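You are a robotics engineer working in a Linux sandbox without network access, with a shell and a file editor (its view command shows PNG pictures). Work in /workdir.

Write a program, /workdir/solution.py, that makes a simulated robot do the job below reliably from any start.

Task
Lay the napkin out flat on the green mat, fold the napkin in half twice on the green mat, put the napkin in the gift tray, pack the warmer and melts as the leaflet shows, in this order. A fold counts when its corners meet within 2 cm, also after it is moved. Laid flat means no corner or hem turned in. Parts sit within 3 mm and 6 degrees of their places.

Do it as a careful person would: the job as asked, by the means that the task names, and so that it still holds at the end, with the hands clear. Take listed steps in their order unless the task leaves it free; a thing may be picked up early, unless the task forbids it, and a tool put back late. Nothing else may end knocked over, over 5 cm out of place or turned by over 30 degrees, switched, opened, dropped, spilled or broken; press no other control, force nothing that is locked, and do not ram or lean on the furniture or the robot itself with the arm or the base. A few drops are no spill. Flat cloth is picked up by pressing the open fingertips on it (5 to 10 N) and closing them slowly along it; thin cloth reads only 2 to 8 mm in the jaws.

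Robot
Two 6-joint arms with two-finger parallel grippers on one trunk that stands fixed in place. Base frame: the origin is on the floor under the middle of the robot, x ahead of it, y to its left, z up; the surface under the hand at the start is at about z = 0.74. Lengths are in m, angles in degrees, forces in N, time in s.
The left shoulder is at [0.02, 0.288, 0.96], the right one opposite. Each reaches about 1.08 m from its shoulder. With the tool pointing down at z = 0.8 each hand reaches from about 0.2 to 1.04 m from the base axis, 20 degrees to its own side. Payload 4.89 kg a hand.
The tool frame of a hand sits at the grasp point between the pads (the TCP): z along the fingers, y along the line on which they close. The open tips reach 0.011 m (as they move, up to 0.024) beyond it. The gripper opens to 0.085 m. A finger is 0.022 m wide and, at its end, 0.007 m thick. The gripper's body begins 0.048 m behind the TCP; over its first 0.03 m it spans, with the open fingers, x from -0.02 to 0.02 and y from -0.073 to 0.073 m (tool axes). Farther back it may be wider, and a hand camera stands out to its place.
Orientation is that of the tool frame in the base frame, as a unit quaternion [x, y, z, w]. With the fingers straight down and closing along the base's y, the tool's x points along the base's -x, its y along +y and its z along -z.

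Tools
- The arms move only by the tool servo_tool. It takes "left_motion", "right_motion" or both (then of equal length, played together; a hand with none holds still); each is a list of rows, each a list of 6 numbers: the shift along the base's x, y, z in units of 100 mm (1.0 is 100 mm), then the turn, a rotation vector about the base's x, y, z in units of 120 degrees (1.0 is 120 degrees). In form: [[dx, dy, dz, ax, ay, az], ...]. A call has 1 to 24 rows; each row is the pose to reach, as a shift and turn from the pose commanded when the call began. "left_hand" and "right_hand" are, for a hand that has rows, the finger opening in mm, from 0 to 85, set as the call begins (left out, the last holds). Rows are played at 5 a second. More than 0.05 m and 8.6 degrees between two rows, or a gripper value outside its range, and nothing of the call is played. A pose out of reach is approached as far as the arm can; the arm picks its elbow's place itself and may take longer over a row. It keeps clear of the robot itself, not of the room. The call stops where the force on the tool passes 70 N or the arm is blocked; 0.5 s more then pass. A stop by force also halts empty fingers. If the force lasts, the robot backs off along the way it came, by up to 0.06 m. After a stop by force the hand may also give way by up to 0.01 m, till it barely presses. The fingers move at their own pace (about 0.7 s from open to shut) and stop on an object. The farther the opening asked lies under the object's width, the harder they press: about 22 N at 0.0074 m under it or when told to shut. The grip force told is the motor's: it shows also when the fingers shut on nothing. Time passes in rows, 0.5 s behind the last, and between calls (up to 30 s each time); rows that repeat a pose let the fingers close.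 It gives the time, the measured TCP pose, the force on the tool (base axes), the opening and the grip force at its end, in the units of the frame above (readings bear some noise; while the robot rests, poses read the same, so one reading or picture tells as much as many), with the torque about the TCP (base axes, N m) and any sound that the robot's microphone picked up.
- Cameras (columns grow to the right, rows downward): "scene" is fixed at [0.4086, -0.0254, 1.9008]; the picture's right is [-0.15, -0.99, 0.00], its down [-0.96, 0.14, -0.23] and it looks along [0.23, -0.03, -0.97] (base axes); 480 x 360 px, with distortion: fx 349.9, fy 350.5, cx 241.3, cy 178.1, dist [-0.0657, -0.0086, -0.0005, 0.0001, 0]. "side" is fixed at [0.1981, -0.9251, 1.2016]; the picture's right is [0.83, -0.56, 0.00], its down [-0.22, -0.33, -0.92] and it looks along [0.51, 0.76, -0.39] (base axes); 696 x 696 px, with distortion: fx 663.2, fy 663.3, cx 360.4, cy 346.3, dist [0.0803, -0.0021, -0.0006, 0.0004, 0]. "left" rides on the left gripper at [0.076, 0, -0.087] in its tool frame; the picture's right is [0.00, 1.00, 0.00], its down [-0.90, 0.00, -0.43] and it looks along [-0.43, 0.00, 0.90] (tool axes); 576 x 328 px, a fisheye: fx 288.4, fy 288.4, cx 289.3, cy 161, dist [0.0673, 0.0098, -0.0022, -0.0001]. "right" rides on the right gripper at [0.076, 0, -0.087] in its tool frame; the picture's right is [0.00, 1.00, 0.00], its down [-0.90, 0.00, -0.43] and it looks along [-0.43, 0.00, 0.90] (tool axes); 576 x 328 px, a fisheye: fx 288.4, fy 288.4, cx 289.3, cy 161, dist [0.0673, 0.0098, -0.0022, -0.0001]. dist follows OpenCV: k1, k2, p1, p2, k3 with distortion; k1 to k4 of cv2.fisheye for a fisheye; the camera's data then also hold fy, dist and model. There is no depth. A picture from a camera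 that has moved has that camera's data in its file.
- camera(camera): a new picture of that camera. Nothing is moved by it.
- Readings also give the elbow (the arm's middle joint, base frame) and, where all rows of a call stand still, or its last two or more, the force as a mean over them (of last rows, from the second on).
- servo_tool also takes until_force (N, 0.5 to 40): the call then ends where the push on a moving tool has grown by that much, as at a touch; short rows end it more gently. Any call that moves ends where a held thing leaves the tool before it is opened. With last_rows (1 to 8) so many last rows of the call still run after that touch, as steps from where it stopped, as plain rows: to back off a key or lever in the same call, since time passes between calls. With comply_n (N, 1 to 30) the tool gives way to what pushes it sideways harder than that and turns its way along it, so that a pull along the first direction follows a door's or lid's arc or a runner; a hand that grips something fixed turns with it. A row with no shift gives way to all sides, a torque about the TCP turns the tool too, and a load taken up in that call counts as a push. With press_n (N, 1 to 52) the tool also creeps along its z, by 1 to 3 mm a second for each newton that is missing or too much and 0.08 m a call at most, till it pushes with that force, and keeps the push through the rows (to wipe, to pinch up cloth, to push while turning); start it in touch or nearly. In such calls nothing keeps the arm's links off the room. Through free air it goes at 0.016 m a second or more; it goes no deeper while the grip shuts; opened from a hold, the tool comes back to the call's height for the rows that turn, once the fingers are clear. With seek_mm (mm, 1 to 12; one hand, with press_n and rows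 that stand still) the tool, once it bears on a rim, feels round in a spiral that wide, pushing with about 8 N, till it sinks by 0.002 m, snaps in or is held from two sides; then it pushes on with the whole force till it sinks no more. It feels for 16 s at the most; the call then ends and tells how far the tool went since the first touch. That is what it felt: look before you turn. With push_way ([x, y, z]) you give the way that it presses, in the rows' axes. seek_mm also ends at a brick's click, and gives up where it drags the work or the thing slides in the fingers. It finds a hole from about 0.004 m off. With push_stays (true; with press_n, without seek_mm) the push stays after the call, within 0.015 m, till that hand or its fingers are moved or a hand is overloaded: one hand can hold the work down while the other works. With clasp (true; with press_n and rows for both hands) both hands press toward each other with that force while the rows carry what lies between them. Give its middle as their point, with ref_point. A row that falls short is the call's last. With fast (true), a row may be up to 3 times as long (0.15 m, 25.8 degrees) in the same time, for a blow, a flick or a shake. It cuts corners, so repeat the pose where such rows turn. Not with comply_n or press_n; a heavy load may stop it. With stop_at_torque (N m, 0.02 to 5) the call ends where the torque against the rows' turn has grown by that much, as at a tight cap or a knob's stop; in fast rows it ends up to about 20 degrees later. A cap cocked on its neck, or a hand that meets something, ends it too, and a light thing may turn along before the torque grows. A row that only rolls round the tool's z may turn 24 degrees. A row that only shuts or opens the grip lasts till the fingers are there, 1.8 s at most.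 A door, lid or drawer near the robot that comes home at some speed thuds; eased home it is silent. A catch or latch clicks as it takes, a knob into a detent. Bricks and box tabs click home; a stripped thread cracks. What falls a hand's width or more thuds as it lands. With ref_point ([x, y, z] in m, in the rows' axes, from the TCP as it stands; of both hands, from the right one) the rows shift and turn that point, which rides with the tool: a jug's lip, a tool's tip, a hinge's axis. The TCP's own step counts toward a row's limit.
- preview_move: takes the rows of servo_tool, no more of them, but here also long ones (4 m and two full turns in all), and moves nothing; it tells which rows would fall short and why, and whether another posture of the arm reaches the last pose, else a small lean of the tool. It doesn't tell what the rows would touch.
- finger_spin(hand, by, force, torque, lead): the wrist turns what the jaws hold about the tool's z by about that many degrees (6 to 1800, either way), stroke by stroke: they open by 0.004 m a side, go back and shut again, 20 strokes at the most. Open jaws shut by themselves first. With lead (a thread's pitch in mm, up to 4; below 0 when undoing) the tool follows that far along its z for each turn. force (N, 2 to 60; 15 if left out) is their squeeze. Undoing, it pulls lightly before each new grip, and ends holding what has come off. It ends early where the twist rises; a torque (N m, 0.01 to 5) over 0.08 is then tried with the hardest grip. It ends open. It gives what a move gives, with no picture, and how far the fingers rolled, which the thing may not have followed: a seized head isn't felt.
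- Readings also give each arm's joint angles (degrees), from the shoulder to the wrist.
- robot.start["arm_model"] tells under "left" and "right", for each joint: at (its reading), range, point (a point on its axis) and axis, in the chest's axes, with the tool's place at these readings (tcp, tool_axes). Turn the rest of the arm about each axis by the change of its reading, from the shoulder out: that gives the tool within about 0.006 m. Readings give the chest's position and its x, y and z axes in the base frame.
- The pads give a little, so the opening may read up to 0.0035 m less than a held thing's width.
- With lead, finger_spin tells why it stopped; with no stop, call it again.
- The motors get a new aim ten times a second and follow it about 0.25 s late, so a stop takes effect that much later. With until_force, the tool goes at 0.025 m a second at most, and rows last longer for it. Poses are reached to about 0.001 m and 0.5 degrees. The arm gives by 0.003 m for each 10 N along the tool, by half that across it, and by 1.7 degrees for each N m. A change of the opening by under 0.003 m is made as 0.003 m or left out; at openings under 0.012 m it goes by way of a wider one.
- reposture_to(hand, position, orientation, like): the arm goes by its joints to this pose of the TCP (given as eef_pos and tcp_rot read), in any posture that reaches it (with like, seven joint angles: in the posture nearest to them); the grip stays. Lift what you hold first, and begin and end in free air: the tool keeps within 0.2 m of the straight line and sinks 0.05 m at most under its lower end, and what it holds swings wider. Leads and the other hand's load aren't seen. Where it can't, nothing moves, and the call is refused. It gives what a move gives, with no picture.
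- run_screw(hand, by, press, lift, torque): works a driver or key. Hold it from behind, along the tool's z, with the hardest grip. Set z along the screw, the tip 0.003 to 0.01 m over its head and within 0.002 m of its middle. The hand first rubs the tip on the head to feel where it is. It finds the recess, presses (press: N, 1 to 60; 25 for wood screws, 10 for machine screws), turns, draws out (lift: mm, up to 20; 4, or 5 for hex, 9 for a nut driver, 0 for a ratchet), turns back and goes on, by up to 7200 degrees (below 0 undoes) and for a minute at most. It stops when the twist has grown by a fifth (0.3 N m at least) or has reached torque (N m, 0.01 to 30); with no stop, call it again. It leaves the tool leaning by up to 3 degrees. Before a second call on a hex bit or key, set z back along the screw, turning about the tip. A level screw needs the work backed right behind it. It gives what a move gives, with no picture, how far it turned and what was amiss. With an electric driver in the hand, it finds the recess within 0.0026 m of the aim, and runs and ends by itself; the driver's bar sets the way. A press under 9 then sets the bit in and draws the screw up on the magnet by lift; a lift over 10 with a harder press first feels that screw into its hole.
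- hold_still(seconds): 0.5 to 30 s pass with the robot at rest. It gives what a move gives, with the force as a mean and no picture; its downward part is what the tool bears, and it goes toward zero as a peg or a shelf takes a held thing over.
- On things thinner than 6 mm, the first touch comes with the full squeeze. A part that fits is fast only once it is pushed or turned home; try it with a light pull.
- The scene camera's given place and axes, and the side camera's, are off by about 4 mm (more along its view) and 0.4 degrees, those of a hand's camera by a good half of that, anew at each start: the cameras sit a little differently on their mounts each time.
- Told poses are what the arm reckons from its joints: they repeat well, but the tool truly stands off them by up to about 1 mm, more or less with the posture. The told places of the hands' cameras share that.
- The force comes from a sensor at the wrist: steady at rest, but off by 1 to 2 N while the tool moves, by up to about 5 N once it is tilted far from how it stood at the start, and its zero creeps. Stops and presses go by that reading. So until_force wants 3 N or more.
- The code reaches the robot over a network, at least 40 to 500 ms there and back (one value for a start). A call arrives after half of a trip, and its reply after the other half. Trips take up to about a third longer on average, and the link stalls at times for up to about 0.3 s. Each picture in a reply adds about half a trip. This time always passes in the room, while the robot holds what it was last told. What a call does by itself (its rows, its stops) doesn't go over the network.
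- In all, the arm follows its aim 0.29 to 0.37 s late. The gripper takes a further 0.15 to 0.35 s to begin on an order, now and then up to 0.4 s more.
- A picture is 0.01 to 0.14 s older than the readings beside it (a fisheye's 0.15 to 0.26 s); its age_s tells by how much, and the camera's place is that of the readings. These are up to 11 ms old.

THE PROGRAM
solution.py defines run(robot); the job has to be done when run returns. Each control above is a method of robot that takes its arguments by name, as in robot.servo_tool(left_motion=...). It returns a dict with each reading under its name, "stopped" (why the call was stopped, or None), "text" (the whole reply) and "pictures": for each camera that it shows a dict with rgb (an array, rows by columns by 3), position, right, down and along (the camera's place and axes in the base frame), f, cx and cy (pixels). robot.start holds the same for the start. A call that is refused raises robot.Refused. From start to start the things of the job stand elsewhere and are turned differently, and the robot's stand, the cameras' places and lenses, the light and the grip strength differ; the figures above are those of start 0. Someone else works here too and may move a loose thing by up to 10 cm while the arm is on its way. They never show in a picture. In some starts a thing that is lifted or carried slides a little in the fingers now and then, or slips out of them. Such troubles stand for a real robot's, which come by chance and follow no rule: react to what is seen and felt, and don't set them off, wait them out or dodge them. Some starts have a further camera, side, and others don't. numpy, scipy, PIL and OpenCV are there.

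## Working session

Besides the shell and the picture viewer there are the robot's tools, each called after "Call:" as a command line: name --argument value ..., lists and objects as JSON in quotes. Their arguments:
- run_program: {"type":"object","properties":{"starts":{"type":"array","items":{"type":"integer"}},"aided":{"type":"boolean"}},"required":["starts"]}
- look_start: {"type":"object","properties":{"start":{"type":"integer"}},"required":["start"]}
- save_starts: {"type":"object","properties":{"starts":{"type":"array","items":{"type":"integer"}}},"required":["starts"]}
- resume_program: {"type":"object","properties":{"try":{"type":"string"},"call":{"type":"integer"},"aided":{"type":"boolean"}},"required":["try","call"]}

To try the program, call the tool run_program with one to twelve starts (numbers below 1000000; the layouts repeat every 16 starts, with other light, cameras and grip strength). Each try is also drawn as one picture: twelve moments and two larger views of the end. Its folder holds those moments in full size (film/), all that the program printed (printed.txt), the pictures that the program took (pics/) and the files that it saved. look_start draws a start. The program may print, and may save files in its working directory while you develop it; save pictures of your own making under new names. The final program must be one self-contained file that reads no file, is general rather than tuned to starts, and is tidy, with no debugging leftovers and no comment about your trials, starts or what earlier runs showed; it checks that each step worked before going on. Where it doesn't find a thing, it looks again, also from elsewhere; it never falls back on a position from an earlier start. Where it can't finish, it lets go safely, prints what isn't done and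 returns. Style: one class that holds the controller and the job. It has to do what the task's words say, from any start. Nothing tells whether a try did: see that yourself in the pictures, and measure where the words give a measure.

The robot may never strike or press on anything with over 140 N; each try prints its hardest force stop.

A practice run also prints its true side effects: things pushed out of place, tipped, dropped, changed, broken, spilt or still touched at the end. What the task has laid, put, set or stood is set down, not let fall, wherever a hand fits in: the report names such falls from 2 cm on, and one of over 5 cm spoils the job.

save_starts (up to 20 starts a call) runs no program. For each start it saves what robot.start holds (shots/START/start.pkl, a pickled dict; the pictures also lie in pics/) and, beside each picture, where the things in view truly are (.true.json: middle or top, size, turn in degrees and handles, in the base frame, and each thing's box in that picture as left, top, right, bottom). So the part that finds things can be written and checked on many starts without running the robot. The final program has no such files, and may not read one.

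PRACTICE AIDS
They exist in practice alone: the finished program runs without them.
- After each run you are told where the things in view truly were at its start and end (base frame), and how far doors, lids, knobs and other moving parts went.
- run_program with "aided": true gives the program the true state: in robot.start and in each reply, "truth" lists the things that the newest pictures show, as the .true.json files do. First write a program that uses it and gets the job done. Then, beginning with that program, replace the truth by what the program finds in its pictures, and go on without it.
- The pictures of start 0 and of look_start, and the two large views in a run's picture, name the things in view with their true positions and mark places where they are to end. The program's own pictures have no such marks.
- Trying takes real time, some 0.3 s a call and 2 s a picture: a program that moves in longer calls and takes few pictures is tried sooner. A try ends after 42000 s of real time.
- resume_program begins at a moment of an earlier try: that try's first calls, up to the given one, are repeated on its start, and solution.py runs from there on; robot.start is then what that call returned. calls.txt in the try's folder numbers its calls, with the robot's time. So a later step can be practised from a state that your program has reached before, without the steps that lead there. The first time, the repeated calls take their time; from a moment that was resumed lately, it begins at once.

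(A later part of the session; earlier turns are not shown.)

```bash
cd /workdir && cat src/d_cloth.py
```

```text
    # ------------------------------------------------------------------ handling the napkin

    PRESS_OFF, EDGE2, INSET = True, False, 0.027

    def on_mat(self, x, y):
        return self.mat + (x, y)

    def park(self, hand):
        return self.aim(hand, self.on_mat(-0.12, 0.27) if hand == "left" else self.on_mat(-0.17, -0.44), 1.0)

    def survey(self):
        """Look down on the whole mat with the left hand, the right one out of the way."""
        self.go({"left": [self.raised("left", 0.86), self.aim("left", self.on_mat(-0.11, 0.02), 1.17)],
                 "right": [self.raised("right", 0.86), self.park("right")]}, grip=dict.fromkeys(HANDS, 85))
        return self.see_cloth(self.look("left"))

    def right_view(self):
        """Look at the near half of the mat with the right hand, while the left one holds the napkin."""
        self.go({"right": [self.raised("right", 0.86), self.aim("right", self.on_mat(-0.19, -0.12), 1.02, 30)]},
                grip={"right": 85})
        return self.see_cloth(self.look("right"))

    def pinch_pose(self, hand, xy, up, yaw, pitch=0.0):
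        """Fingertips level over xy; to reach, the hand leans along its heading and turns outward."""
        out = heading(xy - ARM_AXIS[hand])
        for share in np.linspace(0.0, 1.0, 10):
            way = yaw + share * wrap(out - yaw, 180)
            for more in np.arange(0, 14 + 20 * share, 2):
                slant = pitch + more * np.sign(unit(way) @ unit(out))
                pose = self.placed(xy, TABLE + up + 0.011 * abs(np.sin(np.radians(slant))), way, slant * unit(way), TIP)
                if self.reaches(hand, pose + (0, 0, 0.07, 0, 0, 0)):
                    return pose
        return pose

    def awkward(self, hand, xy, inward):
        """From 0 up: how badly a hand gets at a place, for its reach and for the leaflet."""
        pose = self.pinch_pose(hand, xy, 0.0, inward)
        by_leaflet = xy[0] > self.mat[0] + 0.17 and xy[1] < self.mat[1] - 0.1
        return abs(wrap(pose[3] - inward, 180)) / 30 + norm(pose[4:]) / 40 + 2 * by_leaflet

    def hover(self, spots, opening, turn=0.0, pitch=0.0):
        """Open the jaws over spots of the napkin. spots: hand -> (xy, way in which the cloth will leave).

        turn is how far the hands will have to turn afterwards.
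        """
        poses = {}
        for hand, (xy, inward) in spots.items():
            facing = self.facing(hand, xy)
            options = [facing + wrap(inward + flip - facing) for flip in (0, 180)]
            yaw = min(options, key=lambda yaw: max(abs(yaw - facing), abs(yaw + turn - facing), 160))
            poses[hand] = [self.raised(hand, 0.85), self.pinch_pose(hand, xy, 0.075, yaw, pitch)]
        self.go(poses, grip=dict.fromkeys(spots, opening))

    def nip(self, spots, pitch=0.0, press=True):
        """From hovering, set the open fingertips on the spots and shut them. Returns the hands that got nothing."""
        yaws = {hand: self.pose(hand)[3] + wrap(inward - self.pose(hand)[3], 180) for hand, (_, inward) in spots.items()}
        self.go({hand: self.pinch_pose(hand, xy, 0.005 if press else 0.009, yaws[hand], pitch)
                 for hand, (xy, _) in spots.items()}, speed=0.15)
        if press:
            self.bear_down(spots, 6)
            self.stay(spots, grip=0, press_n=6)
        else:
            self.stay(spots, grip=0)
        for hand, (_, inward) in spots.items():
            self.twist[hand] = inward - self.pose(hand)[3]
        return [hand for hand in spots if not self.holds(hand)]

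    def pinch(self, targets, inset, turn=0.0, corner=True):
        """Pinch the napkin up at points of its outline. targets: hand -> (point, way into the napkin)."""
        for deeper in (0.0, 0.008):
            spots = {hand: (point + inset * unit(inward), inward) for hand, (point, inward) in targets.items()}
            self.hover(spots, 38, turn)
            for hand, (point, inward) in targets.items():
                cloth = self.see_cloth(self.look(hand))
                near = np.zeros((0, 2)) if cloth is None else cloth["outline"][norm(cloth["outline"] - point) < 0.028]
                if len(near) < 8:
                    return False
                point = near[np.argmin(near @ unit(inward) if corner else norm(near - point))]
                spots[hand] = (point + (inset + deeper) * unit(inward), inward)
            targets = {hand: targets[hand] for hand in self.nip(spots)}
            if not targets:
                return True
            self.let_go(targets)
        return False

    def bear_down(self, hands, force):
        for _ in range(4):
            self.stay(hands, 3, press_n=force)
            if all(self.now[hand + "_ft_force"][2] > 0.7 * force for hand in hands):
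                break

    def holds(self, hand):
        return 0.0003 < self.width(hand) < 0.018

    def holding(self, hand, xy, up, inward, pitch=0.0):
        """A pose with the fingertips `up` over xy and the held cloth leaving them along inward."""
        now = self.pose(hand)[3]
        yaw = now + wrap(inward - self.twist[hand] - now)
        z = TABLE + up + 0.011 * abs(np.sin(np.radians(pitch)))
        return self.aim(hand, xy, z, yaw, pitch * unit(inward), TIP)

    def abreast(self, middle, up, way, span, pitch=0.0, splay=45):
        """Poses for both hands on one edge of the napkin, which lies square to way."""
        side = 1 if -135 < wrap(way) <= 45 else -1
        return {hand: self.holding(hand, middle + sign * span / 2 * unit(way + 90), up, way - sign * splay, pitch)
                for hand, sign in (("left", side), ("right", -side))}

    def carry(self, stations, speed=0.22):
        """Take the napkin through stations; tells whether the hands still hold it."""
        stopped = self.go({hand: [station[hand] for station in stations] for hand in stations[0]}, speed=speed)
        return not stopped and all(self.holds(hand) for hand in stations[0])

    def grip_point(self, hand):
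        pose = self.pose(hand)
        return pose[:3] + self.attitude(pose).apply([0.0, 0.0, TIP])

    def grip_middle(self):
        return (self.grip_point("left")[:2] + self.grip_point("right")[:2]) / 2

    def span(self):
        return norm(self.grip_point("left")[:2] - self.grip_point("right")[:2])

    def tension(self):
        across = unit(heading(self.grip_point("left") - self.grip_point("right")))
        return (np.array(self.now["right_ft_force"]) - self.now["left_ft_force"])[:2] @ across / 2

    def tauten(self, station, span, most, step):
        """Move the hands apart until the cloth between them pulls. station: span -> poses. Returns the span then."""
        while self.tension() < 0.8 and span < most:
            span = min(span + step, most)
            if not self.carry([station(span)]):
                return None
        return span

    def let_go(self, hands, opening=36, flatten=False):
        if flatten:
            self.bear_down(hands, 3)
            self.stay(hands, grip=opening, press_n=3)
        else:
            self.stay(hands, grip=opening)
        self.go({hand: self.raised(hand, 0.85) for hand in hands})

    def abandon(self):
        """Lay whatever is still held down on the mat."""
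        lifted = [hand for hand in HANDS if self.holds(hand) and self.pose(hand)[2] > TABLE + 0.08]
        others = [hand for hand in HANDS if hand not in lifted]
        if others:
            self.let_go(others)
        if lifted:
            poses = {hand: self.pose(hand) for hand in lifted}
            middle = np.mean([pose[:2] for pose in poses.values()], 0)
            if others:
                self.go({others[0]: [self.raised(others[0], 0.9), self.park(others[0])]})
            self.go({hand: [self.raised(hand, TABLE + 0.4)]
                     + [self.aim(hand, pose[:2] - middle + self.on_mat(x, 0.02), TABLE + up, pose[3])
                        for x, up in ((-0.18, 0.4), (0.08, 0.04))] for hand, pose in poses.items()})
            self.let_go(lifted)

    # ------------------------------------------------------------------ spreading the napkin

    def trail(self, cloth, tip):
        """Hang the napkin by a tip in front of the table and draw it back over the edge.

        Its lowest corner is wiped out straight and ends nearest to the robot.
        """
        inward, fill = self.inward_at(cloth, tip)
        facing = self.facing("left", self.mat)
        yaw = facing + wrap(inward - facing)
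        turn = min((wrap(-160 - inward) + more for more in (-360, 0, 360)),
                   key=lambda turn: min(max(abs(yaw + flip - facing), abs(yaw + flip + turn - facing), 160)
                                        for flip in (-180, 0, 180)) + abs(turn) / 1000)
        self.note("tip", cloth, [tip])
        if not self.pinch({"left": (tip, inward)}, 0.027 if fill > 0.2 else 0.034, turn):
            return False
        yaw = self.pose("left")[3]

        def at(xy, up, share=1.0):
            return {"left": self.aim("left", xy, TABLE + up, yaw + share * turn, ahead=TIP)}

        brink = self.on_mat(-0.35, -0.1)
        return (self.carry([at(tip + 0.04 * unit(inward), 0.15, 0.0), at(self.on_mat(-0.1, -0.04), 0.47, 0.0)])
                and self.carry([at(brink, 0.47), at(brink, 0.21)])
                and self.carry([at(self.on_mat(-0.15, -0.08), 0.2), at(self.on_mat(0.11, 0.04), 0.09),
                                at(self.on_mat(0.23, 0.12), 0.015)]))

    def open_up(self, cloth, avoid):
        """From any heap to a napkin that lies roughly square."""
        def bluntness(point):
            inward, fill = self.inward_at(cloth, point)
            return fill + 0.1 * self.awkward("left", point, inward) + 0.3 * sum(norm(point - old) < 0.04 for old in avoid)

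        tip = min(cloth["outline"][::4], key=bluntness)
        avoid.append(tip)
        for _ in range(4):
            if not self.trail(cloth, tip):
                return False
            cloth, grip = self.right_view(), self.grip_point("left")[:2]
            if cloth is None:
                return False
            tip = cloth["outline"][np.argmax(norm(cloth["outline"] - grip))]
            self.note(f"trail L={norm(tip - grip):.3f}", cloth, [tip])
            if norm(tip - grip) > 0.4:
                break
            self.let_go(["left"])
            self.go({"right": self.park("right")})
        else:
            return False

        ring = cloth["outline"][np.abs(norm(cloth["outline"] - tip) - 0.095) < 0.002]
        hem = ring[np.argmin(ring @ unit(heading(grip - tip) + 90))]
        if not self.pinch({"right": (hem, self.inward_at(cloth, hem, 0.03)[0])}, 0.015, corner=False):
            return False
        span = self.span() - 0.005

        def at(x, up):
            return self.abreast(self.on_mat(x, span / 2 - 0.14), up, 0, span, splay=80)

        if not (self.carry([{hand: self.raised(hand, 0.9) for hand in HANDS}, at(-0.1, 0.31)])
                and self.carry([at(-0.34, 0.31), at(-0.34, 0.19)])
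                and self.carry([at(-0.17, 0.18), at(0.07, 0.04), at(0.11, 0.012)])):
            return False
        line = heading(self.grip_point("left") - self.grip_point("right"))
        self.let_go(["right"])
        cloth, grip = self.right_view(), self.grip_point("left")[:2]
        if cloth is None:
            return False
        tip = cloth["outline"][np.argmax(cloth["outline"] @ unit(line + 90))]
        self.note(f"corner d={norm(tip - grip):.3f}", cloth, [tip])
        return (0.22 < norm(tip - grip) < 0.35 and self.pinch({"right": (tip, self.inward_at(cloth, tip)[0])}, self.INSET)
                and self.lay(0, min(self.span(), 0.275)))

    def lay(self, way, span):
        """With two neighbouring corners held, hang the napkin and lay it out along x."""
        high = self.on_mat(-0.03, 0.0)
        if not self.carry([{hand: self.raised(hand, 0.86) for hand in HANDS}, self.abreast(high, 0.34, way, span)]):
            return False
        span = self.tauten(lambda wide: self.abreast(high, 0.34, way, wide), span, NAPKIN + 0.003 - 1.41 * self.INSET, 0.007)
        if span is None:
            return False
        self.note(f"hang span {span:.3f}", side=True)
        pitch = 0 if self.PRESS_OFF else 22

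        def at(x, up, pitch=0.0):
            return self.abreast(self.on_mat(x, 0.0 if way else 0.02), up, way, span, pitch)

        if way:
            laid = (self.carry([at(-0.34, 0.34), at(-0.34, 0.24)])
                    and self.carry([at(-0.15, 0.22), at(0.075, 0.05), at(0.115, 0.008)]))
        else:
            laid = (self.carry([at(0.17, 0.315)])
                    and self.carry([at(0.15, 0.29), at(0.06, 0.245), at(-0.15, 0.04, pitch), at(-0.172, 0.006, pitch)]))
        if laid:
            self.let_go(HANDS, 38, self.PRESS_OFF and max(norm(self.pose(hand)[4:]) for hand in HANDS) < 6)
        return laid

    @staticmethod
    def hem_targets(corners, first):
        """Which hand takes which end of the hem that runs from the corner `first` to the next one."""
        one, other = corners[first]["tip"], corners[(first + 1) % 4]["tip"]
        way = heading(other - one) + 90
        ends = [(one, way - 45), (other, way + 45)]
        return dict(zip(HANDS, ends[::-1] if first in (1, 2) else ends))

    def spread(self):
        """Lay the napkin out flat. Returns how it lies then, or None."""
        avoid, tried = [], []
        for _ in range(12):
            cloth = self.survey()
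            if cloth is None:
                return None
            corners, (sides, stray) = self.corners(cloth), self.measure(cloth)
            self.note("flat %d " % self.is_flat(cloth) + " ".join("%.1f" % c["flaw"] for c in corners)
                      + f" {np.round(sides * 1000).astype(int)} {stray:.3f}", cloth, [c["tip"] for c in corners])
            if self.is_flat(cloth):
                return cloth
            if self.now["clock"] > 300:
                return None

            def doubt(first):
                targets = self.hem_targets(corners, first).items()
                return (min(corners[first]["flaw"], 2) + min(corners[(first + 1) % 4]["flaw"], 2)
                        + abs(sides[first] - NAPKIN) / 0.02 + 0.7 * tried.count(first) + 0.3 * (first > 0)
                        + sum(self.awkward(hand, point + 0.03 * unit(inward), inward) for hand, (point, inward) in targets))

            first = min(range(4), key=doubt)
            if cloth["area"] > 0.062 and sides[first] > 0.24 and len(tried) < (5 if cloth["area"] > 0.09 else 3):
                tried.append(first)
                self.w("hem", first, [round(doubt(k), 1) for k in range(4)])
                done = (self.pinch(self.hem_targets(corners, first), self.INSET, 90 * (first % 2))
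                        and self.lay(180 * (first in (1, 2)), min(self.span(), 0.29)))
            else:
                tried = []
                done = self.open_up(cloth, avoid)
            if not done:
                self.note("abandon")
                self.abandon()
        return None

    # ------------------------------------------------------------------ folding the napkin

    def close_tips(self, hand, corners):
        """The tips of corners again, from the hand that hovers by them."""
        seen = self.see_cloth(self.look(hand))
        near = [seen and self.corner_near(seen, corner["tip"], corner["inward"], 0.025) for corner in corners]
        return np.array([corner["tip"] for corner in near]) if all(near) else None

    def fold(self, cloth, second):
        """Pinch both ends of the middle line, let the halves hang together and draw them down on the mat."""
        corners = self.corners(cloth)
        way, pitch, goal = (0, 8, self.on_mat(0.02, -0.03)) if second else (-90, 0, self.on_mat(-0.025, -0.095))
        hems = dict(zip(HANDS, [[corners[k] for k in hem] for hem in (((3, 0), (1, 2)) if second else ((2, 3), (0, 1)))]))
        tips = {hand: np.array([corner["tip"] for corner in hem]) for hand, hem in hems.items()}

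        def spots():
            left, right = tips["left"].mean(0), tips["right"].mean(0)
            line = heading(tips["left"][1] - tips["left"][0]) + 90 if second else heading(right - left)
            length = (right - left) @ unit(line)
            return {"left": (left + 0.02 * unit(line), line),
                    "right": (left + (length - (0.014 if second else 0.02)) * unit(line), line + 180)}

        self.hover(spots(), 44 if second else 38, pitch=pitch)
        tips = {hand: self.close_tips(hand, hems[hand]) for hand in HANDS}
        self.w("tips", [None if t is None else np.round((t - self.mat) * 1000).tolist() for t in tips.values()])
        if any(pair is None for pair in tips.values()) or self.nip(spots(), pitch):
            return False
        start, span = self.grip_middle(), self.span() + (0.0 if second else 0.004)

        def at(origin, along, up, wide=None):
            return self.abreast(origin + along * unit(way), up, way, wide or span, pitch, splay=90)

        back = -0.33 if second and self.EDGE2 else -0.23
        if not self.carry([at(start, 0.0, 0.06, self.span()), at(start, 0.0, 0.19), at(goal, back, 0.19)], 0.15):
            return False
        span = self.tauten(lambda wide: at(goal, back, 0.19, wide), span, span + (0.008 if second else 0.016), 0.004)
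        if span is None:
            return False
        self.note(f"hang {span:.3f}", side=True)
        touchdown = [at(goal, -0.22, 0.16), at(goal, -0.14, 0.135)]
        if second and self.EDGE2:
            touchdown = [at(goal, back, 0.115), at(goal, -0.14, 0.11)]
        if not self.carry([*touchdown, at(goal, -0.09, 0.1), at(goal, 0.0, 0.016 if second else 0.011)], 0.14):
            return False
        self.stay(HANDS, grip=24)
        self.carry([at(goal, 0.0, 0.1)] if second else [at(goal, 0.04, 0.009), at(goal, 0.045, 0.09)], 0.12)
        return True

    def stow(self, cloth):
        """Take the folded napkin by its last fold and draw it over the tray's rim into the bay."""
        ends = self.corners(cloth)[:1:-1]
        tips = [corner["tip"] for corner in ends]

        def spots():
            line = heading(tips[1] - tips[0])
            back = 0.015 * unit(line - 90)
            return {"left": (tips[0] + back + 0.019 * unit(line), line), "right": (tips[1] + back - 0.015 * unit(line), line + 180)}

        self.hover(spots(), 50, pitch=8)
        close = [self.close_tips(hand, [corner]) for hand, corner in zip(HANDS, ends)]
        if any(tip is None for tip in close):
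            return False
        tips = [tip[0] for tip in close]
        self.w("tips", np.round((np.array(tips) - self.mat) * 1000).tolist())
        if norm(tips[0] - tips[1]) < 0.15 or self.nip(spots(), 8, press=False):
            return False
        start, span, bay = self.grip_middle(), self.span(), self.on_mat(-0.113, -0.357)

        def at(origin, along, up):
            return self.abreast(origin + (along, 0.0), up, 0, span, 8, splay=90)

        if not self.carry([at(start, -0.04, 0.08), at(start, -0.1, 0.22), at(bay, -0.16, 0.22)], 0.16):
            return False
        self.note("hang", side=True)
        if not self.carry([at(bay, -0.16, 0.165), at(bay, -0.05, 0.14), at(bay, 0.03, 0.075), at(bay, 0.066, 0.034)], 0.12):
            return False
        self.let_go(HANDS, 24)
        return True
```

```bash
cd /workdir && cat src/e_parts_vision.py src/f_pack.py
```

```text
    # ------------------------------------------------------------------ seeing the tray and the parts

    def on_tray(self, x, y):
        return self.tray[:2] + Rotation.from_rotvec(self.tray[3:6]).apply([x, y, 0.0])[:2]

    def spot_tray(self, pic):
        """The state of the tray: the oblong that is warmer in colour than all around it."""
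        cell = 0.002
        xy = grid(self.mat + (-0.06, -0.42), 0.36, 0.4, cell)
        rgb, seen = top_view(pic, xy, RIM)
        red, yellow = tints(cv2.GaussianBlur(rgb, (0, 0), 0.7))
        warmth = np.where(seen, np.clip(red + yellow, 0.0, 0.6) * (red > -0.05), 0.25).astype(np.float32)
        local, best = grid((0, 0), 0.21, 0.21, cell), (0.08, None)
        for yaw in np.arange(-24, 25, 1.5):
            beyond = (np.abs(local @ np.column_stack([unit(yaw), unit(yaw + 90)])) - TRAY / 2).max(-1)
            inside, outside = (beyond > -0.012) & (beyond < 0), (beyond > 0) & (beyond < 0.012)
            score = cv2.filter2D(warmth, -1, np.float32(inside / inside.sum() - outside / outside.sum()))
            if score.max() > best[0]:
                best = (score.max(), state_at([*xy.reshape(-1, 2)[np.argmax(score)], 0.0], [0, 0, np.radians(yaw)]))
        if best[1] is None:
            return None
        shape = sockets(name for name in PARTS if name not in self.packed)
        state, share = shape.fit([pic], shape.snap([pic], best[1], 0.024), [0.01, 0.01, 0, 0, 0, 0.03])
        return state if share > 0.5 else None

    @staticmethod
    def spot(name, pic, centre, half, z=None):
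        """Where a picture shows a blob like the part, on the level of its middle. None if nowhere."""
        part, cell = PARTS[name], 0.0015
        radius, z = part.radius, BOARD + part.half if z is None else z
        xy = grid(centre, half[0] + 2 * radius, half[1] + 2 * radius, cell)
        rgb, seen = top_view(pic, xy, z)
        alike = np.float32(likeness(part, cv2.GaussianBlur(rgb, (0, 0), 0.7)) * seen)
        alike = cv2.morphologyEx(alike, cv2.MORPH_CLOSE, disc(0.8 * radius / cell))
        out = norm(grid((0, 0), 2 * radius, 2 * radius, cell)) / radius
        inside, around = out < 1.05, (out > 1.3) & (out < 1.9)
        score = cv2.filter2D(alike, -1, np.float32(inside / inside.sum() - 1.3 * around / around.sum()))
        score[(np.abs(xy - centre) > half).any(-1)] = 0.0
        if score.max() < 0.22:
            return None
        peak = xy.reshape(-1, 2)[np.argmax(score)]
        return np.append(xy[(score > 0.9 * score.max()) & (norm(xy - peak) < radius)].mean(0), z)

    def stance(self, name, pics, near):
        """How a part stands or lies, from pictures of two places. None if they do not bear it out."""
        part = PARTS[name]
        spots = [self.spot(name, pic, near[:2], (0.06, 0.06), near[2]) for pic in pics]
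        if any(spot is None for spot in spots):
            return None
        rays = [(spot - pic["position"]) / norm(spot - pic["position"]) for spot, pic in zip(spots, pics)]
        across = [np.eye(3) - np.outer(ray, ray) for ray in rays]
        middle = np.linalg.solve(sum(across), sum(plane @ spot for plane, spot in zip(across, spots)))
        shape, spread = body(part), [0.01, 0.01, 0.01, 0.3, 0.3]
        half, fits = part.half, []
        for z in (BOARD + half, middle[2], middle[2] - half):
            fits.append(shape.fit(pics, shape.snap(pics, state_at([*middle[:2], z]), 0.01), spread))
        state, share = max(fits, key=lambda fit: fit[1])
        if share < 0.6 or tilt_of(state) > 6 or abs(state[2] - half - BOARD) > 0.003:
            turns = [np.radians(tilt) * np.append(unit(way), 0.0) for tilt in (40, 90) for way in range(0, 360, 45)]
            fits += [shape.fit(pics, state_at(middle, turn), spread, (6, 4, 2.5, 1.5)) for turn in turns]
            state, share = max(fits, key=lambda fit: fit[1] + 0.04 * (tilt_of(fit[0]) < 8))
        self.fits = fits
        return state if share > 0.35 else None

    # ------------------------------------------------------------------ packing the parts

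    def move(self, *poses, speed=0.24, opening=None, **options):
        grip = None if opening is None else {"right": 1000 * opening}
        return self.go({"right": list(poses)}, speed, grip, **options)

    def watch(self):
        """A picture from the right hand, once it has come to rest."""
        self.stay(["right"])
        return self.look("right")

    def view(self, xy, z, yaw):
        now, path = self.pose("right"), [self.aim("right", xy, z, yaw)]
        if norm(now[:2] - xy) > 0.03:
            path = [self.raised("right", 0.89), self.aim("right", xy, max(z, 0.89), yaw)] + path
        elif now[2] < z - 0.02:
            path = [self.raised("right", z - 0.02)] + path
        self.move(*path, opening=0.085 if now[2] > z - 0.03 else None)
        return self.watch()

    def overviews(self):
        for x, y, z, yaw in ((-0.16, -0.54, 1.1, 0), (-0.02, -0.6, 1.03, 50), (-0.02, -0.38, 1.03, -50)):
            yield self.view(self.on_mat(x, y), z, yaw)

    def find_tray(self):
        for pic in self.overviews():
            tray = self.spot_tray(pic)
            if tray is not None:
                self.tray = tray
                self.spot_loose(pic, self.on_tray(0.0, -0.25), (0.2, 0.17))
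                return True
        return False

    def spot_loose(self, pic, centre, half):
        spots = {name: self.spot(name, pic, centre, half) for name in PARTS if name not in self.packed}
        self.loose.update({name: spot for name, spot in spots.items() if spot is not None})
        return spots

    def calibrate(self):
        """Look at the sockets from several sides, which tells both their place and how the camera sits."""
        self.camera_error = np.zeros(6)
        pics = [self.view(self.on_tray(x, y), z, yaw)
                for x, y, z, yaw in ((0.1, -0.02, 0.87, -85), (0.085, 0.0, 0.85, 0), (0.08, 0.0, 0.95, 0), (0.1, 0.0, 0.87, 85))]
        shape = sockets(list(PARTS)[1:])
        state, share = shape.fit(pics, shape.snap(pics, self.tray, 0.012),
                                 [0.01, 0.01, 0, 0, 0, 0.05, 0.003, 0.003, 0.003, 0.005, 0.005, 0.005], (6, 4, 2.5, 1.5))
        self.w("calib", np.round(state * 1000, 1).tolist(), share)
        if share > 0.55:
            self.tray, self.camera_error = state_at(state[:3], state[3:6]), state[6:]
        return share > 0.55

    def leads(self, name):
        """Places at which a part may be: where it was last, then what views from above show."""
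        if name in self.loose:
            yield self.loose[name]
        for half in ((0.2, 0.17), (0.26, 0.42)):
            for pic in self.overviews():
                near = self.spot_loose(pic, self.on_tray(0.0, -0.25), half)[name]
                if near is not None:
                    yield near

    def find(self, name):
        """The state of a loose part, and posts for the other parts round it. None if it is not seen."""
        part = PARTS[name]
        for near in self.leads(name):
            by_stack = self.packed and norm(near[:2] - self.seat_of("warmer")[:2]) < 0.11
            pics = [self.view(near[:2], max(near[2] + part.half + 0.085, 0.89 * bool(by_stack)), yaw) for yaw in (-40, 40)]
            state = self.stance(name, pics, near)
            self.report(name, "stance", state, sorted([(round(q, 2), round(tilt_of(s)), round(heading(axis_of(s)))) for s, q in self.fits])[::-1][:5])
            if state is not None:
                self.loose[name] = state[:3]
                spots = list(self.loose.items())
                spots += [(other, self.spot(other, pic, state[:2], (0.11, 0.11))) for pic in pics for other in self.loose]
                return state, [(*spot[:2], PARTS[other].radius, spot[2] + PARTS[other].half) for other, spot in spots
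                               if other != name and spot is not None and norm(spot[:2] - state[:2]) > 0.025]
        return None, []

    def seat_of(self, name):
        part = PARTS[name]
        return np.append(self.on_tray(*part.seat[:2]), part.seat[2] + part.half)

    def posts(self, loose):
        """What a hand must keep off, as upright posts (x, y, radius, top): the rim, the napkin, the leaflet, parts."""
        (x, y), steps = TRAY / 2 - 0.0035, np.linspace(-1, 1, 60)
        posts = [(*self.on_tray(*point), 0.0035, RIM) for s in steps
                 for point in ((x, s * y), (-x, s * y), (0.048, s * y), (s * x, y), (s * x, -y))]
        posts += [(*self.on_tray(0.235 + back, 0.35 * s - 0.1), 0.03, TABLE + 2.7 * back + 0.03)
                  for s in steps for back in (0.0, 0.02, 0.045, 0.09)]
        posts += [(*self.seat_of(name)[:2], PARTS[name].radius, self.seat_of(name)[2] + PARTS[name].half)
                  for name in self.packed]
        return np.array(posts + loose)

    def clearance(self, pose, opening, posts, load=()):
        points = pose[:3] + self.attitude(pose).apply(np.concatenate([*hand_boxes(opening), *load]))
        beside = norm(points[:, None, :2] - posts[:, :2]) - posts[:, 2]
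        return np.maximum(beside, points[:, None, 2] - posts[:, 3]).min()

    def roomiest(self, poses, opening, posts):
        """The pose that leaves the most room, and of equal ones the least turned."""
        return max(poses, key=lambda pose: min(self.clearance(pose, opening, posts), 0.01) - 2e-5 * abs(pose[3])
                   - (not self.reaches("right", pose + 0.1 * UP)))

    def gripping(self, part, middle, yaw, lean=(0.0, 0.0), depth=None):
        """The pose in which the fingertips reach `depth` past a part's middle."""
        depth = part.half - part.hold if depth is None else depth
        return self.placed(middle[:2], middle[2], yaw, lean, finger_reach(2 * part.radius) - depth)

    def grips(self, part):
        return -0.005 < self.width("right") - 2 * part.radius < 0.003 and self.now["right_grasp_force"] > 5

    def take(self, name, state, pose):
        """Shut the jaws on a part, after a last look from close by. Tells whether they hold it."""
        part = PARTS[name]
        above = 2 * part.half - part.hold + 0.012 + 0.012 * (tilt_of(state) > 10)
        self.move(pose + max(self.pose("right")[2] - pose[2], above) * UP, pose + above * UP, opening=2 * part.radius + 0.014)
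        again, share = body(part).fit([self.watch()], state, [0.003, 0.003], (6, 4, 2.5, 1.5))
        self.report(name, "last", again, round(share, 2))
        pose = pose + np.pad(again[:2] - state[:2], (0, 4))
        if share < 0.4 or self.move(pose + (above - 0.006) * UP, pose, speed=0.025, until_force=8):
            return False
        self.stay(["right"], grip=2000 * part.radius - 8)
        return self.grips(part)

    def release(self, part, wider=0.0045):
        self.stay(["right"], grip=max(2000 * part.radius + 1000 * wider, 1000 * self.width("right")))
        self.move(self.pose("right") + 0.035 * UP, speed=0.08)

    def ferry(self, name, goal, posts):
        """Carry a part to over a pose, as low as the things on the way allow. Tells whether it is still held."""
        part, start = PARTS[name], self.pose("right")
        path, load = np.linspace(start, goal, 16), [circle(part.radius, finger_reach(2 * part.radius) + part.hold)]
        for z in np.arange(start[2] + 0.02, 1.0, 0.01):
            path[:, 2] = np.maximum(path[:, 2], z)
            if min(self.clearance(pose, 2 * part.radius, posts, load) for pose in path) > 0.012:
                break
        stopped = self.move(*path, speed=0.15)
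        self.loose[name] = np.append(self.pose("right")[:2], BOARD + part.half)
        return not stopped and self.grips(part)

    def set_down(self, name, goal, posts):
        if self.ferry(name, goal, posts):
            self.move(goal + 0.012 * UP, speed=0.1)
            self.move(goal - 0.006 * UP, speed=0.01, until_force=4)

    def stand_up(self, name, state, loose):
        """Take a part that lies or leans, turn it up and set it down on a free spot of the board."""
        part, posts = PARTS[name], self.posts(loose)
        tilt, way = min(tilt_of(state), 90.0), heading(axis_of(state))
        low, high = min(tilt / 2, 20.0), min(tilt - min(tilt / 2, 20.0), 46.0)
        plans = {wrap(way): (high, low), wrap(way + 180): (low, high)}
        pose = self.roomiest([self.gripping(part, state, yaw, -first * unit(way), 0.007) for yaw, (first, _) in plans.items()],
                             2 * part.radius + 0.014, posts)
        spots = [self.on_tray(x, y) for x in np.arange(-0.1, 0.07, 0.04) for y in np.arange(-0.3, -0.17, 0.04)]
        goals = [self.gripping(part, [*xy, BOARD + part.half + 0.005], pose[3], plans[pose[3]][1] * unit(way), 0.007) for xy in spots]
        if self.take(name, state, pose):
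            self.set_down(name, max(goals, key=lambda goal: min(self.clearance(goal, 0.085, posts), 0.015)
                                    + min((norm(posts[:, :2] - goal[:2]) - posts[:, 2]).min(), 0.07)), posts)
        self.release(part, 0.014)

    def sight(self, name, pic, held):
        """Where a picture shows the socket or the part that the held part goes into. None if not near its place."""
        part, xy = PARTS[name], self.seat_of(name)[:2]
        cv2.fillConvexPoly(pic["free"], cv2.convexHull(Shape.pixels(pic, 1.08 * body(part).solid, held).astype(np.int32)), 0)
        if part.mouth[1] == BLOCK:
            shape, guess = Shape([], [circle(*part.mouth)]), state_at([*xy, 0.0])
        else:
            shape, guess = body(PARTS[self.packed[-1]]), state_at(self.seat_of(self.packed[-1]))
        state, share = shape.fit([pic], guess, [0.003, 0.003], (6, 4, 2.5, 1.5))
        self.w("mouth", np.round((state[:2] - xy) * 1000, 1), round(share, 2))
        if share < 0.5 or norm(state[:2] - xy) > 0.005:
            return None
        if part.mouth[1] == BLOCK:
            self.tray[:2] += state[:2] - xy
        return state[:2]

    def insert(self, name, state, loose):
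        """Take a part to its seat and lower it by touch. Tells whether it was let go there."""
        part, posts, seat = PARTS[name], self.posts(loose), self.seat_of(name)
        sunk, rest = part.mouth[1] - part.seat[2], BOARD + part.half
        level = np.append(state[:2], rest if abs(state[2] - rest) < 0.004 else state[2])
        origin = self.roomiest([self.gripping(part, level, yaw) for yaw in range(-100, 101, 10)], 2 * part.radius + 0.014, posts)
        pose = self.roomiest([self.gripping(part, seat, yaw) for yaw in range(-100, 101, 5)], 2 * part.radius + 0.005, posts)
        ahead = np.array([*(0.7 * part.radius * unit(pose[3])), 0.032 + sunk, 0, 0, 0])
        if not (self.take(name, state, origin) and self.ferry(name, pose + ahead, posts)):
            return False
        pic, now = self.watch(), self.pose("right")
        nominal = state_at(now[:3] + seat - pose[:3])
        held, share = body(part).fit([pic], nominal, [0.002, 0.002, 0.004, 0.1, 0.1], (6, 4, 2.5, 1.5))
        self.report(name, "held", held, np.round(self.attitude(now).inv().apply(held[:3] - nominal[:3]) * 1000, 1), round(share, 2))
        self.report(name, "nominal", nominal, round(body(part).fit([pic], nominal, [0.0005, 0.0005, 0.0005], (2, 1.5))[1], 2))
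        target = self.sight(name, pic, held)
        if target is None:
            self.set_down(name, origin, posts)
            self.release(part)
            self.find_tray()
            return False
        pose[:2] = target
        if self.move(np.array([*target, *now[2:]]), pose + (min(sunk, 0.007) + 0.006) * UP, speed=0.1):
            return False
        self.move(pose - 0.003 * UP, speed=0.008, until_force=5)
        self.w("short", round((self.pose("right")[2] - pose[2]) * 1000, 1))
        if self.grips(part) and name != "red melt" and self.pose("right")[2] - pose[2] > 0.003:
            self.stay(["right"], press_n=8, seek_mm=4)
            self.w("short", round((self.pose("right")[2] - pose[2]) * 1000, 1))
        return self.grips(part)

    def seated(self, name):
        """Look at a part in its seat from two sides. Returns its state, or None, and whether it sits well."""
        part, seat = PARTS[name], self.seat_of(name)
        pics = [self.view(seat[:2], max(seat[2] + part.half + 0.07, 0.875 * ("dish" in self.packed)), yaw) for yaw in (-20, 60)]
        shape = body(part, (part.mouth[1] - part.seat[2]) * (part.mouth[1] == BLOCK))
        state, share = shape.fit(pics, shape.snap(pics, state_at(seat), 0.006), [0.005, 0.005, 0.005, 0.15, 0.15])
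        self.report(name, "check", state, np.round((state[:3] - seat) * 1000, 1), round(share, 2))
        if share < 0.45 or self.spot(name, pics[0], seat[:2], (0.015, 0.015), seat[2]) is None and part.hue not in (None, 183):
            return None, False
        return state, norm(state[:2] - seat[:2]) < 0.0026 and state[2] - seat[2] < 0.0033 and tilt_of(state) < 6

    def press_home(self, name, state):
        """Press on a part's top with both fingertips."""
        part = PARTS[name]
        opening, top = 2 * part.radius - 0.014, self.seat_of(name)[2] + part.half
        pose = self.roomiest([self.placed(state[:2], top, yaw, (0, 0), finger_reach(opening)) for yaw in range(-100, 101, 10)],
                             opening, self.posts([]))
        self.move(pose + 0.04 * UP, pose + 0.012 * UP, opening=opening)
        self.move(pose - 0.003 * UP, speed=0.008, until_force=6)
        self.move(pose + 0.04 * UP, speed=0.1)

    def pack(self, name):
        part, state, loose = PARTS[name], None, []
        for _ in range(8):
            if state is None:
                state, loose = self.find(name)
            if state is None:
                return False
            if tilt_of(state) > 9:
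                self.stand_up(name, state, loose)
                state = None
                continue
            placed, state = self.insert(name, state, loose), None
            self.release(part)
            if placed:
                state, sits = self.seated(name)
                if state is not None and not sits and name != "red melt":
                    self.press_home(name, state)
                    state, sits = self.seated(name)
                if sits:
                    self.packed.append(name)
                    del self.loose[name]
                    return True
        return False
```

```bash
cd /workdir && cat src/z_dev.py src/x_common.py src/run4.py src/run17.py src/run18.py; cat fake.py lg.sh
```

```text
import time, json, os
class Dev(GiftPacker):
    def __init__(self, robot):
        super().__init__(robot); self.t0=time.time(); self.k=0; self.truth=robot.start.get('truth'); self.logf=open('log.txt','w'); self.released=None; self.npic=0
    def w(self,*a): print(f"[{time.time()-self.t0:.0f}s c{self.now['clock']}]",*a,file=self.logf,flush=True)
    def call(self,name,**a):
        r=super().call(name,**a); n=self.now
        self.w('  ',name,{k:(len(v) if k.endswith('motion') else v) for k,v in a.items()},'STOP '+str(r) if r else '',*[f"|{h[0]} {np.round(self.pose(h),4).tolist()[:3]}{np.round(self.pose(h)[3:]).tolist()} F{n[h+'_ft_force']} w{n[h+'_width']} g{n[h+'_grasp_force']}" for h in HANDS if h+'_motion' in a])
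        known=('clock','left','right','chest')
        for line in n['text'].split('\n'):
            if not line.startswith(known): self.w('      TEXT',line[:300])
        return r
    def look(self,camera):
        r=self.robot.camera(camera=camera); self.truth=r.get('truth') or self.truth; self.npic+=1
        self.w('   look',camera,self.npic); self.pic=self.unmasked(camera,r['pictures'][camera])
        with open('truth.txt','a') as f: print(json.dumps({'cam':camera,'n':self.npic,'pos':list(self.pic['position']),'truth':r.get('truth'),'mat':None if self.mat is None else list(self.mat),**{h:[list(self.pose(h)),self.width(h)] for h in HANDS}}),file=f)
        return self.pic
    def shots(self,hands=HANDS):
        for h in hands: self.look(h)
    def true(self,name):
        for t in self.truth or []:
            if t['name']==name and 'top' not in t: return t
    def note(self,text,cloth=None,marks=(),side=False):
        if side:
            try: self.look('side')
            except Exception: pass
        n=self.true('napkin'); self.k+=1
        self.w(f'N{self.k}',text,'' if cloth is None else f"area {cloth['area']:.4f}",'' if not n else f"TRUE open {n['lies_open']} top {n['top_z']} "+str(np.round((np.array(n['own_corners'])-[*self.mat,TABLE])*1000).astype(int).tolist()))
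        if cloth is not None:
            im=cloth['rgb'].astype(np.uint8).copy(); o=cloth['xy'][0,0]
            px=lambda p:(int((p[1]-o[1])/CELL),int((p[0]-o[0])/CELL))
            for p in marks: cv2.circle(im,px(p),7,(0,0,255),2)
            if n:
                for p in n['own_corners']: cv2.circle(im,px(p),3,(0,255,255),-1)
            im=np.ascontiguousarray(im[::-1,::-1][50:,40:]); cv2.putText(im,text[:30],(3,50),0,0.7,(255,255,255),2)
            cv2.imwrite(f'n{self.k:02d}.png',im[...,::-1])
TN={'tealight':'beeswax tealight','warmer':'melt warmer','dish':'warmer dish',**{k+' melt':k+' wax melt' for k in ('red','pink','orange','purple','green')}}
def _report(self,name,what,state,*more):
    t=self.true(TN[name])
    self.w('P',name,what,None if state is None else f"{np.round(state[:3]*1000,1).tolist()} tilt {tilt_of(state):.0f}",*more,'' if not t else f"TRUE {t['centre']} {t['tilt']}"+('' if state is None else f" err {np.round((state[:3]-t['centre'])*1000,1).tolist()}"))
Dev.report=_report; Dev.OFF={}

def reach(w): return 0.0245-0.057*(0.9954-np.sqrt(1-(w/114-0.096)**2))
def tn(c,text,cam='scene'):
    c.look(cam); c.note(text)
def tc(c): return np.array(c.true('napkin')['own_corners'])[:,:2]
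def pair(c,mid,up,line,span,pitch,lean=(0,0),ahead=TIP,yaws=None):
    """hands on a line that runs from the left hand to the right one"""
    out={}
    for h,s,way,p in (('left',-1,line,pitch[0]),('right',1,line+180,pitch[1])):
        now=c.pose(h)[3] if yaws is None else yaws[h]
        out[h]=c.aim(h,mid+s*span/2*unit(line),TABLE+up+0.011*abs(np.sin(np.radians(p))),now+wrap(way-now,180),p*unit(way)+lean,ahead)
    return out
def shift(c,v,dz=0.0,**k):
    row=[[*(v*10).tolist(),dz*10,0,0,0]]
    return c.call('servo_tool',left_motion=row,right_motion=row,**k)
def scoop(c,a,b,inward,deep,gap,tilt,pitch,yaws,force=4,steps=1):
    """a, b: points of the fold for left and right; inward: way into the cloth"""
    line=heading(b-a); span=norm(b-a); w=(deep+gap)*1000; u=unit(inward); mid=(a+b)/2+(deep-gap)/2*u
    c.go({h:[c.raised(h,0.84),p] for h,p in pair(c,mid,0.05,line,span,pitch,tilt*u,yaws=yaws).items()},grip=dict.fromkeys(HANDS,w))
    c.go(pair(c,mid,0.005,line,span,pitch,tilt*u),0.15); c.bear_down(HANDS,force); c.shots()
    if steps>1:
        shift(c,u*(w-16)/2000,left_hand=16.0,right_hand=16.0,press_n=force); w=16; c.shots()
    shift(c,u*(w/2000-0.002),left_hand=0.0,right_hand=0.0,press_n=force); c.shots(); c.note('scooped')
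def scoop2(c,a,b,inward,deep,gap,tilt,pitch,yaws,force=4,mid_w=36,more=5):
    line=heading(b-a); span=norm(b-a); w=(deep+gap)*1000; u=unit(inward); mid=(a+b)/2+(deep-gap)/2*u
    c.go({h:[c.raised(h,0.84),p] for h,p in pair(c,mid,0.05,line,span,pitch,tilt*u,yaws=yaws).items()},grip=dict.fromkeys(HANDS,w))
    c.go(pair(c,mid,0.004+reach(w)-TIP,line,span,pitch,tilt*u),0.15); c.bear_down(HANDS,force); c.shots()
    shift(c,u*(w-mid_w)/2000,left_hand=float(mid_w),right_hand=float(mid_w),press_n=force); c.shots(); c.note('half')
    row=[[*(u*(mid_w/2000-0.004)*10).tolist(),0,more*u[1]/120,-more*u[0]/120,0]]
    c.call('servo_tool',left_motion=row,right_motion=row,left_hand=0.0,right_hand=0.0,press_n=force); c.shots(); c.note('scooped')
def gather(c,hands,w,force=3.2,step=4.5):
    c.bear_down(hands,force)
    for o in np.linspace(w,13,int(round((w-13)/step))+1)[1:]: c.stay(hands,grip=o,press_n=force)
    c.stay(hands,grip=0,press_n=force)
def smooth(c,hands,w,way,force=3.2,steps=4):
    """open under press while the inner finger stays put"""
    c.bear_down(hands,force)
    for o in np.linspace(14,w,steps):
        a={}
        for h in hands:
            a[h+'_motion']=[[*(unit(way)*(o/1000-c.width(h))*5).tolist(),0,0,0,0]]; a[h+'_hand']=float(o)
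        c.call('servo_tool',press_n=force,**a)
def tipat(c,h,xy,up,way,pitch=0.0,w=0.0):
    now=c.pose(h)[3]
    return c.aim(h,xy,TABLE+up+0.011*abs(np.sin(np.radians(pitch))),now+wrap(way-now,180),pitch*unit(way),reach(w) if w else TIP)
def probe(c,poses):
    a={}
    for h,p in poses.items():
        o=c.pose(h); a[h+'_motion']=[[*((p[:3]-o[:3])*10).tolist(),*((c.attitude(p)*c.attitude(o).inv()).as_rotvec(degrees=True)/120).tolist()]]
    try: return c.robot.preview_move(**a)['text'][:200]
    except Exception as e: return repr(e)
def plough(c,edges,inward,deep,stack,pitch,yaws,force=5,gap=0.008,step=0.007):
    """edges: hand -> point of the edge"""
    u=unit(inward)
    def geo(h,w,lift):
        th=np.arcsin(min(lift/(w+0.007),0.2)); p=pitch[h]
        return c.aim(h,edges[h]+(deep-w/2)*u,TABLE+(w/2+0.007)*np.sin(th)+0.011*abs(np.sin(np.radians(p))),yaws[h],np.degrees(th)*u+p*unit(yaws[h]),reach(w*1000))
    w0=deep+gap; P={h:geo(h,w0,stack+0.0005) for h in edges}; up=lambda z: np.array([0,0,z,0,0,0])
    if c.go({h:[c.raised(h,0.84),P[h]+up(0.04)] for h in edges},grip=dict.fromkeys(edges,w0*1000)): return False
    c.go({h:P[h]+up(0.002) for h in edges},0.15); c.bear_down(edges,force)
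    ws=list(np.linspace(w0,0.013,int(round((w0-0.013)/step))+1)[1:])+[0.004]
    for k,w in enumerate(ws):
        a={}
        for h in edges:
            Q=geo(h,w,stack+0.0005+0.0002*k)
            a[h+'_motion']=[[*((Q[:3]-P[h][:3])*10).tolist(),*((c.attitude(Q)*c.attitude(P[h]).inv()).as_rotvec(degrees=True)/120).tolist()]]; a[h+'_hand']=float(w*1000*(w>0.01)); P[h]=Q
        c.call('servo_tool',press_n=force,**a)
        if k==1: c.look('left'); c.note('half')
    c.shots(); c.note('ploughed')
    return True

def run(robot):
    c=Dev(robot)
    c.mat=c.find_mat([c.unmasked(k,robot.start['pictures'][k]) for k in ('scene','left')])
    j=int(os.getcwd().split('start')[-1]) if 'start' in os.getcwd() else 0
    c.PRESS_OFF=j%2==0; c.EDGE2=j//2%2==1
    c.w('mat',c.mat,'VAR press',c.PRESS_OFF,'edge2',c.EDGE2,os.getcwd())
    cloth=c.spread()
    if cloth is None: return
    for step in (0,1,2):
        for attempt in range(2):
            ok=c.fold(cloth,step==1) if step<2 else c.stow(cloth)
            if ok: break
            c.note('FAILED',side=True); c.shots(); c.abandon(); cloth=c.survey()
            if not (c.is_folded(cloth,step) if step else c.is_flat(cloth)): return
        if step<2:
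            cloth=c.survey(); sides,stray=c.measure(cloth); c.note(f'fold{step+1} {c.is_folded(cloth,step+1)} {np.round(sides*1000).astype(int)} {stray:.3f}',cloth)
            if cloth['area']>0.075/(step+1): return
    c.go({'left':c.park('left'),'right':c.aim('right',c.on_mat(-0.14,-0.355),0.98)},grip={'right':85}); c.look('right'); c.note('end')

def run(robot):
    c=Dev(robot); c.fits=[]
    c.mat=c.find_mat([c.unmasked(k,p) for k,p in robot.start['pictures'].items() if k in ('scene','left')])
    c.go({'left':c.park('left')})
    if not (c.find_tray() and c.calibrate()): print('no tray'); return
    for n in PARTS:
        if not c.pack(n): print(n,'failed'); break
    c.view(c.on_tray(0.08,0),0.93,0)
def run(robot):
    c=Dev(robot)
    c.mat=np.array([0.648,0.148]); Y={'left':-90,'right':90}; P=(0,0); DEEP=0.036
    cloth=c.see_cloth(c.look('left')); c.note('fold1',cloth); K=np.array([k['tip'] for k in c.corners(cloth)])
    u=unit(heading(K[1]-K[0]))
    scoop(c,K[0]+0.018*u,K[1]-0.017*u,heading(u)+90,DEEP,0.008,3,P,Y,5)
    F,span,line=c.grip_middle(),c.span(),heading(u); inset=(c.grip_point('left')[:2]-K[0])@u
    at=lambda x,up,lean=0: pair(c,F+(x,0),up,line,span,P,(lean,0))
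    c.carry([at(0.01,0.025),at(0.04,0.06),at(0.09,0.1),at(0.15,0.11),at(0.22,0.075,-10)],0.16)
    tips={}
    for h,way in (('left',45),('right',-45)):
        cl=c.see_cloth(c.look(h)); o=cl['outline']; tips[h]=o[np.argmax(o@unit(way))]; c.note('tail',cl,[tips[h]])
    c.w('tips',[np.round((t-c.mat)*1000).tolist() for t in tips.values()])
    line=heading(tips['right']-tips['left']); G=tips['left']+(inset+span/2+0.002)*unit(line)-0.027*unit(line+90)
    to=lambda x,up,lean=0,wide=0: pair(c,G+x*unit(line+90),up,line,span+wide,P,(lean,0))
    c.carry([to(-0.015,0.035,-10),to(0,0.011,-10)],0.1); c.look('left'); c.note('down')
    c.stay(HANDS,grip=38); c.look('left'); c.note('opened')
    c.go({h:[to(0.015,0.011)[h],to(0.03,0.007,0,0.01)[h],to(0.046,0.006,0,0.02)[h]] for h in HANDS},0.06); c.shots(); c.note('brushed')
    c.go(to(0.046,0.04,0,0.02),0.1); c.shots(); c.note('lifted off')
    c.go(to(0.046,0.006,0,0.02),0.1); c.bear_down(HANDS,8); c.stay(HANDS,8,press_n=8); c.look('left'); c.note('pressed')
    c.go(to(0.046,0.04,0,0.02),0.1); c.shots(); c.note('ironed')
    cloth=c.survey(); c.note('fold2',cloth); K=np.array([k['tip'] for k in c.corners(cloth)]); c.w('K',np.round((K-c.mat)*1000).tolist())
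    line=heading(K[1]-K[0]); u=unit(line)
    scoop(c,K[0]+0.018*u,K[1]-0.017*u,line+90,0.034,0.008,4,P,Y,5)
    start,span=c.grip_middle(),c.span(); bay=c.on_mat(-0.113,-0.355)
    at=lambda o,al,up,ln=-90: pair(c,o+(al,0),up,ln,span,P)
    c.carry([at(start,0.005,0.025,line),at(start,0.025,0.06,line),at(start,0.07,0.14),at(start,0.08,0.2),at(bay,0.12,0.2)],0.16); c.shots(); c.note('hang',side=True)
    c.carry([at(bay,0.115,0.17),at(bay,0.06,0.13),at(bay,-0.01,0.06),at(bay,-0.056,0.028)],0.12); c.look('left'); c.note('in',side=True)
    c.stay(HANDS,grip=36)
    c.go({'left':[c.raised('left',0.86),c.park('left')],'right':[c.raised('right',0.86),c.aim('right',c.on_mat(-0.16,-0.355),0.98)]}); c.look('right'); c.note('end',side=True)
"""Kinematic stand-in for the robot, to catch plain errors before a slow run."""
import numpy as np,geo,copy
from scipy.spatial.transform import Rotation as R
class Fake:
    class Refused(Exception): pass
    def __init__(s,i,pics):
        s.start=geo.start(i); s.start['truth']=list(geo.truth(i).values()); s.n={k:copy.deepcopy(v) for k,v in s.start.items() if k!='pictures'}; s.n['text']='clock'; s.n['stopped']=None; s.pics=pics
    def servo_tool(s,**a):
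        n=s.n=copy.deepcopy(s.n)
        for h in ('left','right'):
            if h+'_motion' in a:
                m=np.array(a[h+'_motion']); assert len(m)<=24
                d=np.diff(np.vstack([np.zeros(6),m]),axis=0); r=R.from_rotvec(np.vstack([np.zeros(6),m])[:,3:]*120,degrees=True)
                assert np.linalg.norm(d[:,:3],axis=1).max()<=0.5+1e-6,d; assert np.degrees((r[1:]*r[:-1].inv()).magnitude()).max()<=8.6
                n[h+'_eef_pos']=list(np.array(n[h+'_eef_pos'])+m[-1,:3]/10); n[h+'_tcp_rot']=list((r[-1]*R.from_quat(n[h+'_tcp_rot'])).as_quat())
                if h+'_hand' in a: n[h+'_width']=max(a[h+'_hand']/1000,0.002)
                n[h+'_ft_force']=[0,0,a.get('press_n',0)]
        n['clock']=round(n['clock']+0.2*len(m)+0.7,1); return n
    def camera(s,camera): return dict(s.n,pictures={camera:s.pics(s,camera)})
def render(s,cam,poly,M):
    import cv2
    if cam not in ('left','right'): return s.start['pictures'][cam]
    p=dict(s.start['pictures'][cam]); r=R.from_quat(s.n[cam+'_tcp_rot'])
    p['position']=np.array(s.n[cam+'_eef_pos'])+r.apply([0.076,0,-0.087]); p['right']=r.apply([0,1,0]); p['down']=r.apply([-0.903,0,-0.43]); p['along']=r.apply([-0.43,0,0.903])
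    v,u=np.mgrid[:328,:576]; a,b=(u-p['cx'])/p['f'],(v-p['cy'])/p['f']; rd=np.hypot(a,b)+1e-9; t=rd.copy()
    for _ in range(5): t=rd/np.polyval([*p['dist'][::-1],1],t*t)
    d=(np.sin(t)*a/rd)[...,None]*p['right']+(np.sin(t)*b/rd)[...,None]*p['down']+np.cos(t)[...,None]*p['along']
    P=p['position'][:2]+d[...,:2]*((0.742-p['position'][2])/np.minimum(d[...,2],-1e-3))[...,None]-M
    im=np.full((328,576,3),170,np.uint8); im[np.abs(P).max(-1)<0.22]=(110,165,100)
    poly=np.array(poly); E=np.roll(poly,-1,0)-poly
    ins=np.min([(P-q)@np.array([-e[1],e[0]]) for q,e in zip(poly,E)],0)>0
    im[ins]=(225,120,60); p['rgb']=im; return p
def load(f):
    import json,cv2
    p=json.load(open(f+'.json')); p={k:(np.array(v) if isinstance(v,list) else v) for k,v in p.items()}; p['rgb']=cv2.imread(f+'.png')[...,::-1].copy(); return p
#!/bin/sh
# lg.sh RUN : compact log
sed -E "s/servo_tool //; s/'(left|right)_motion': /\1/g; s/'(left|right)_hand': /g/g; s/'//g; s/, /,/g; s/\.0([],])/\1/g; s/ +/ /g" $1/log.txt | grep -v ' look ' | cut -c1-${2:-230}
```

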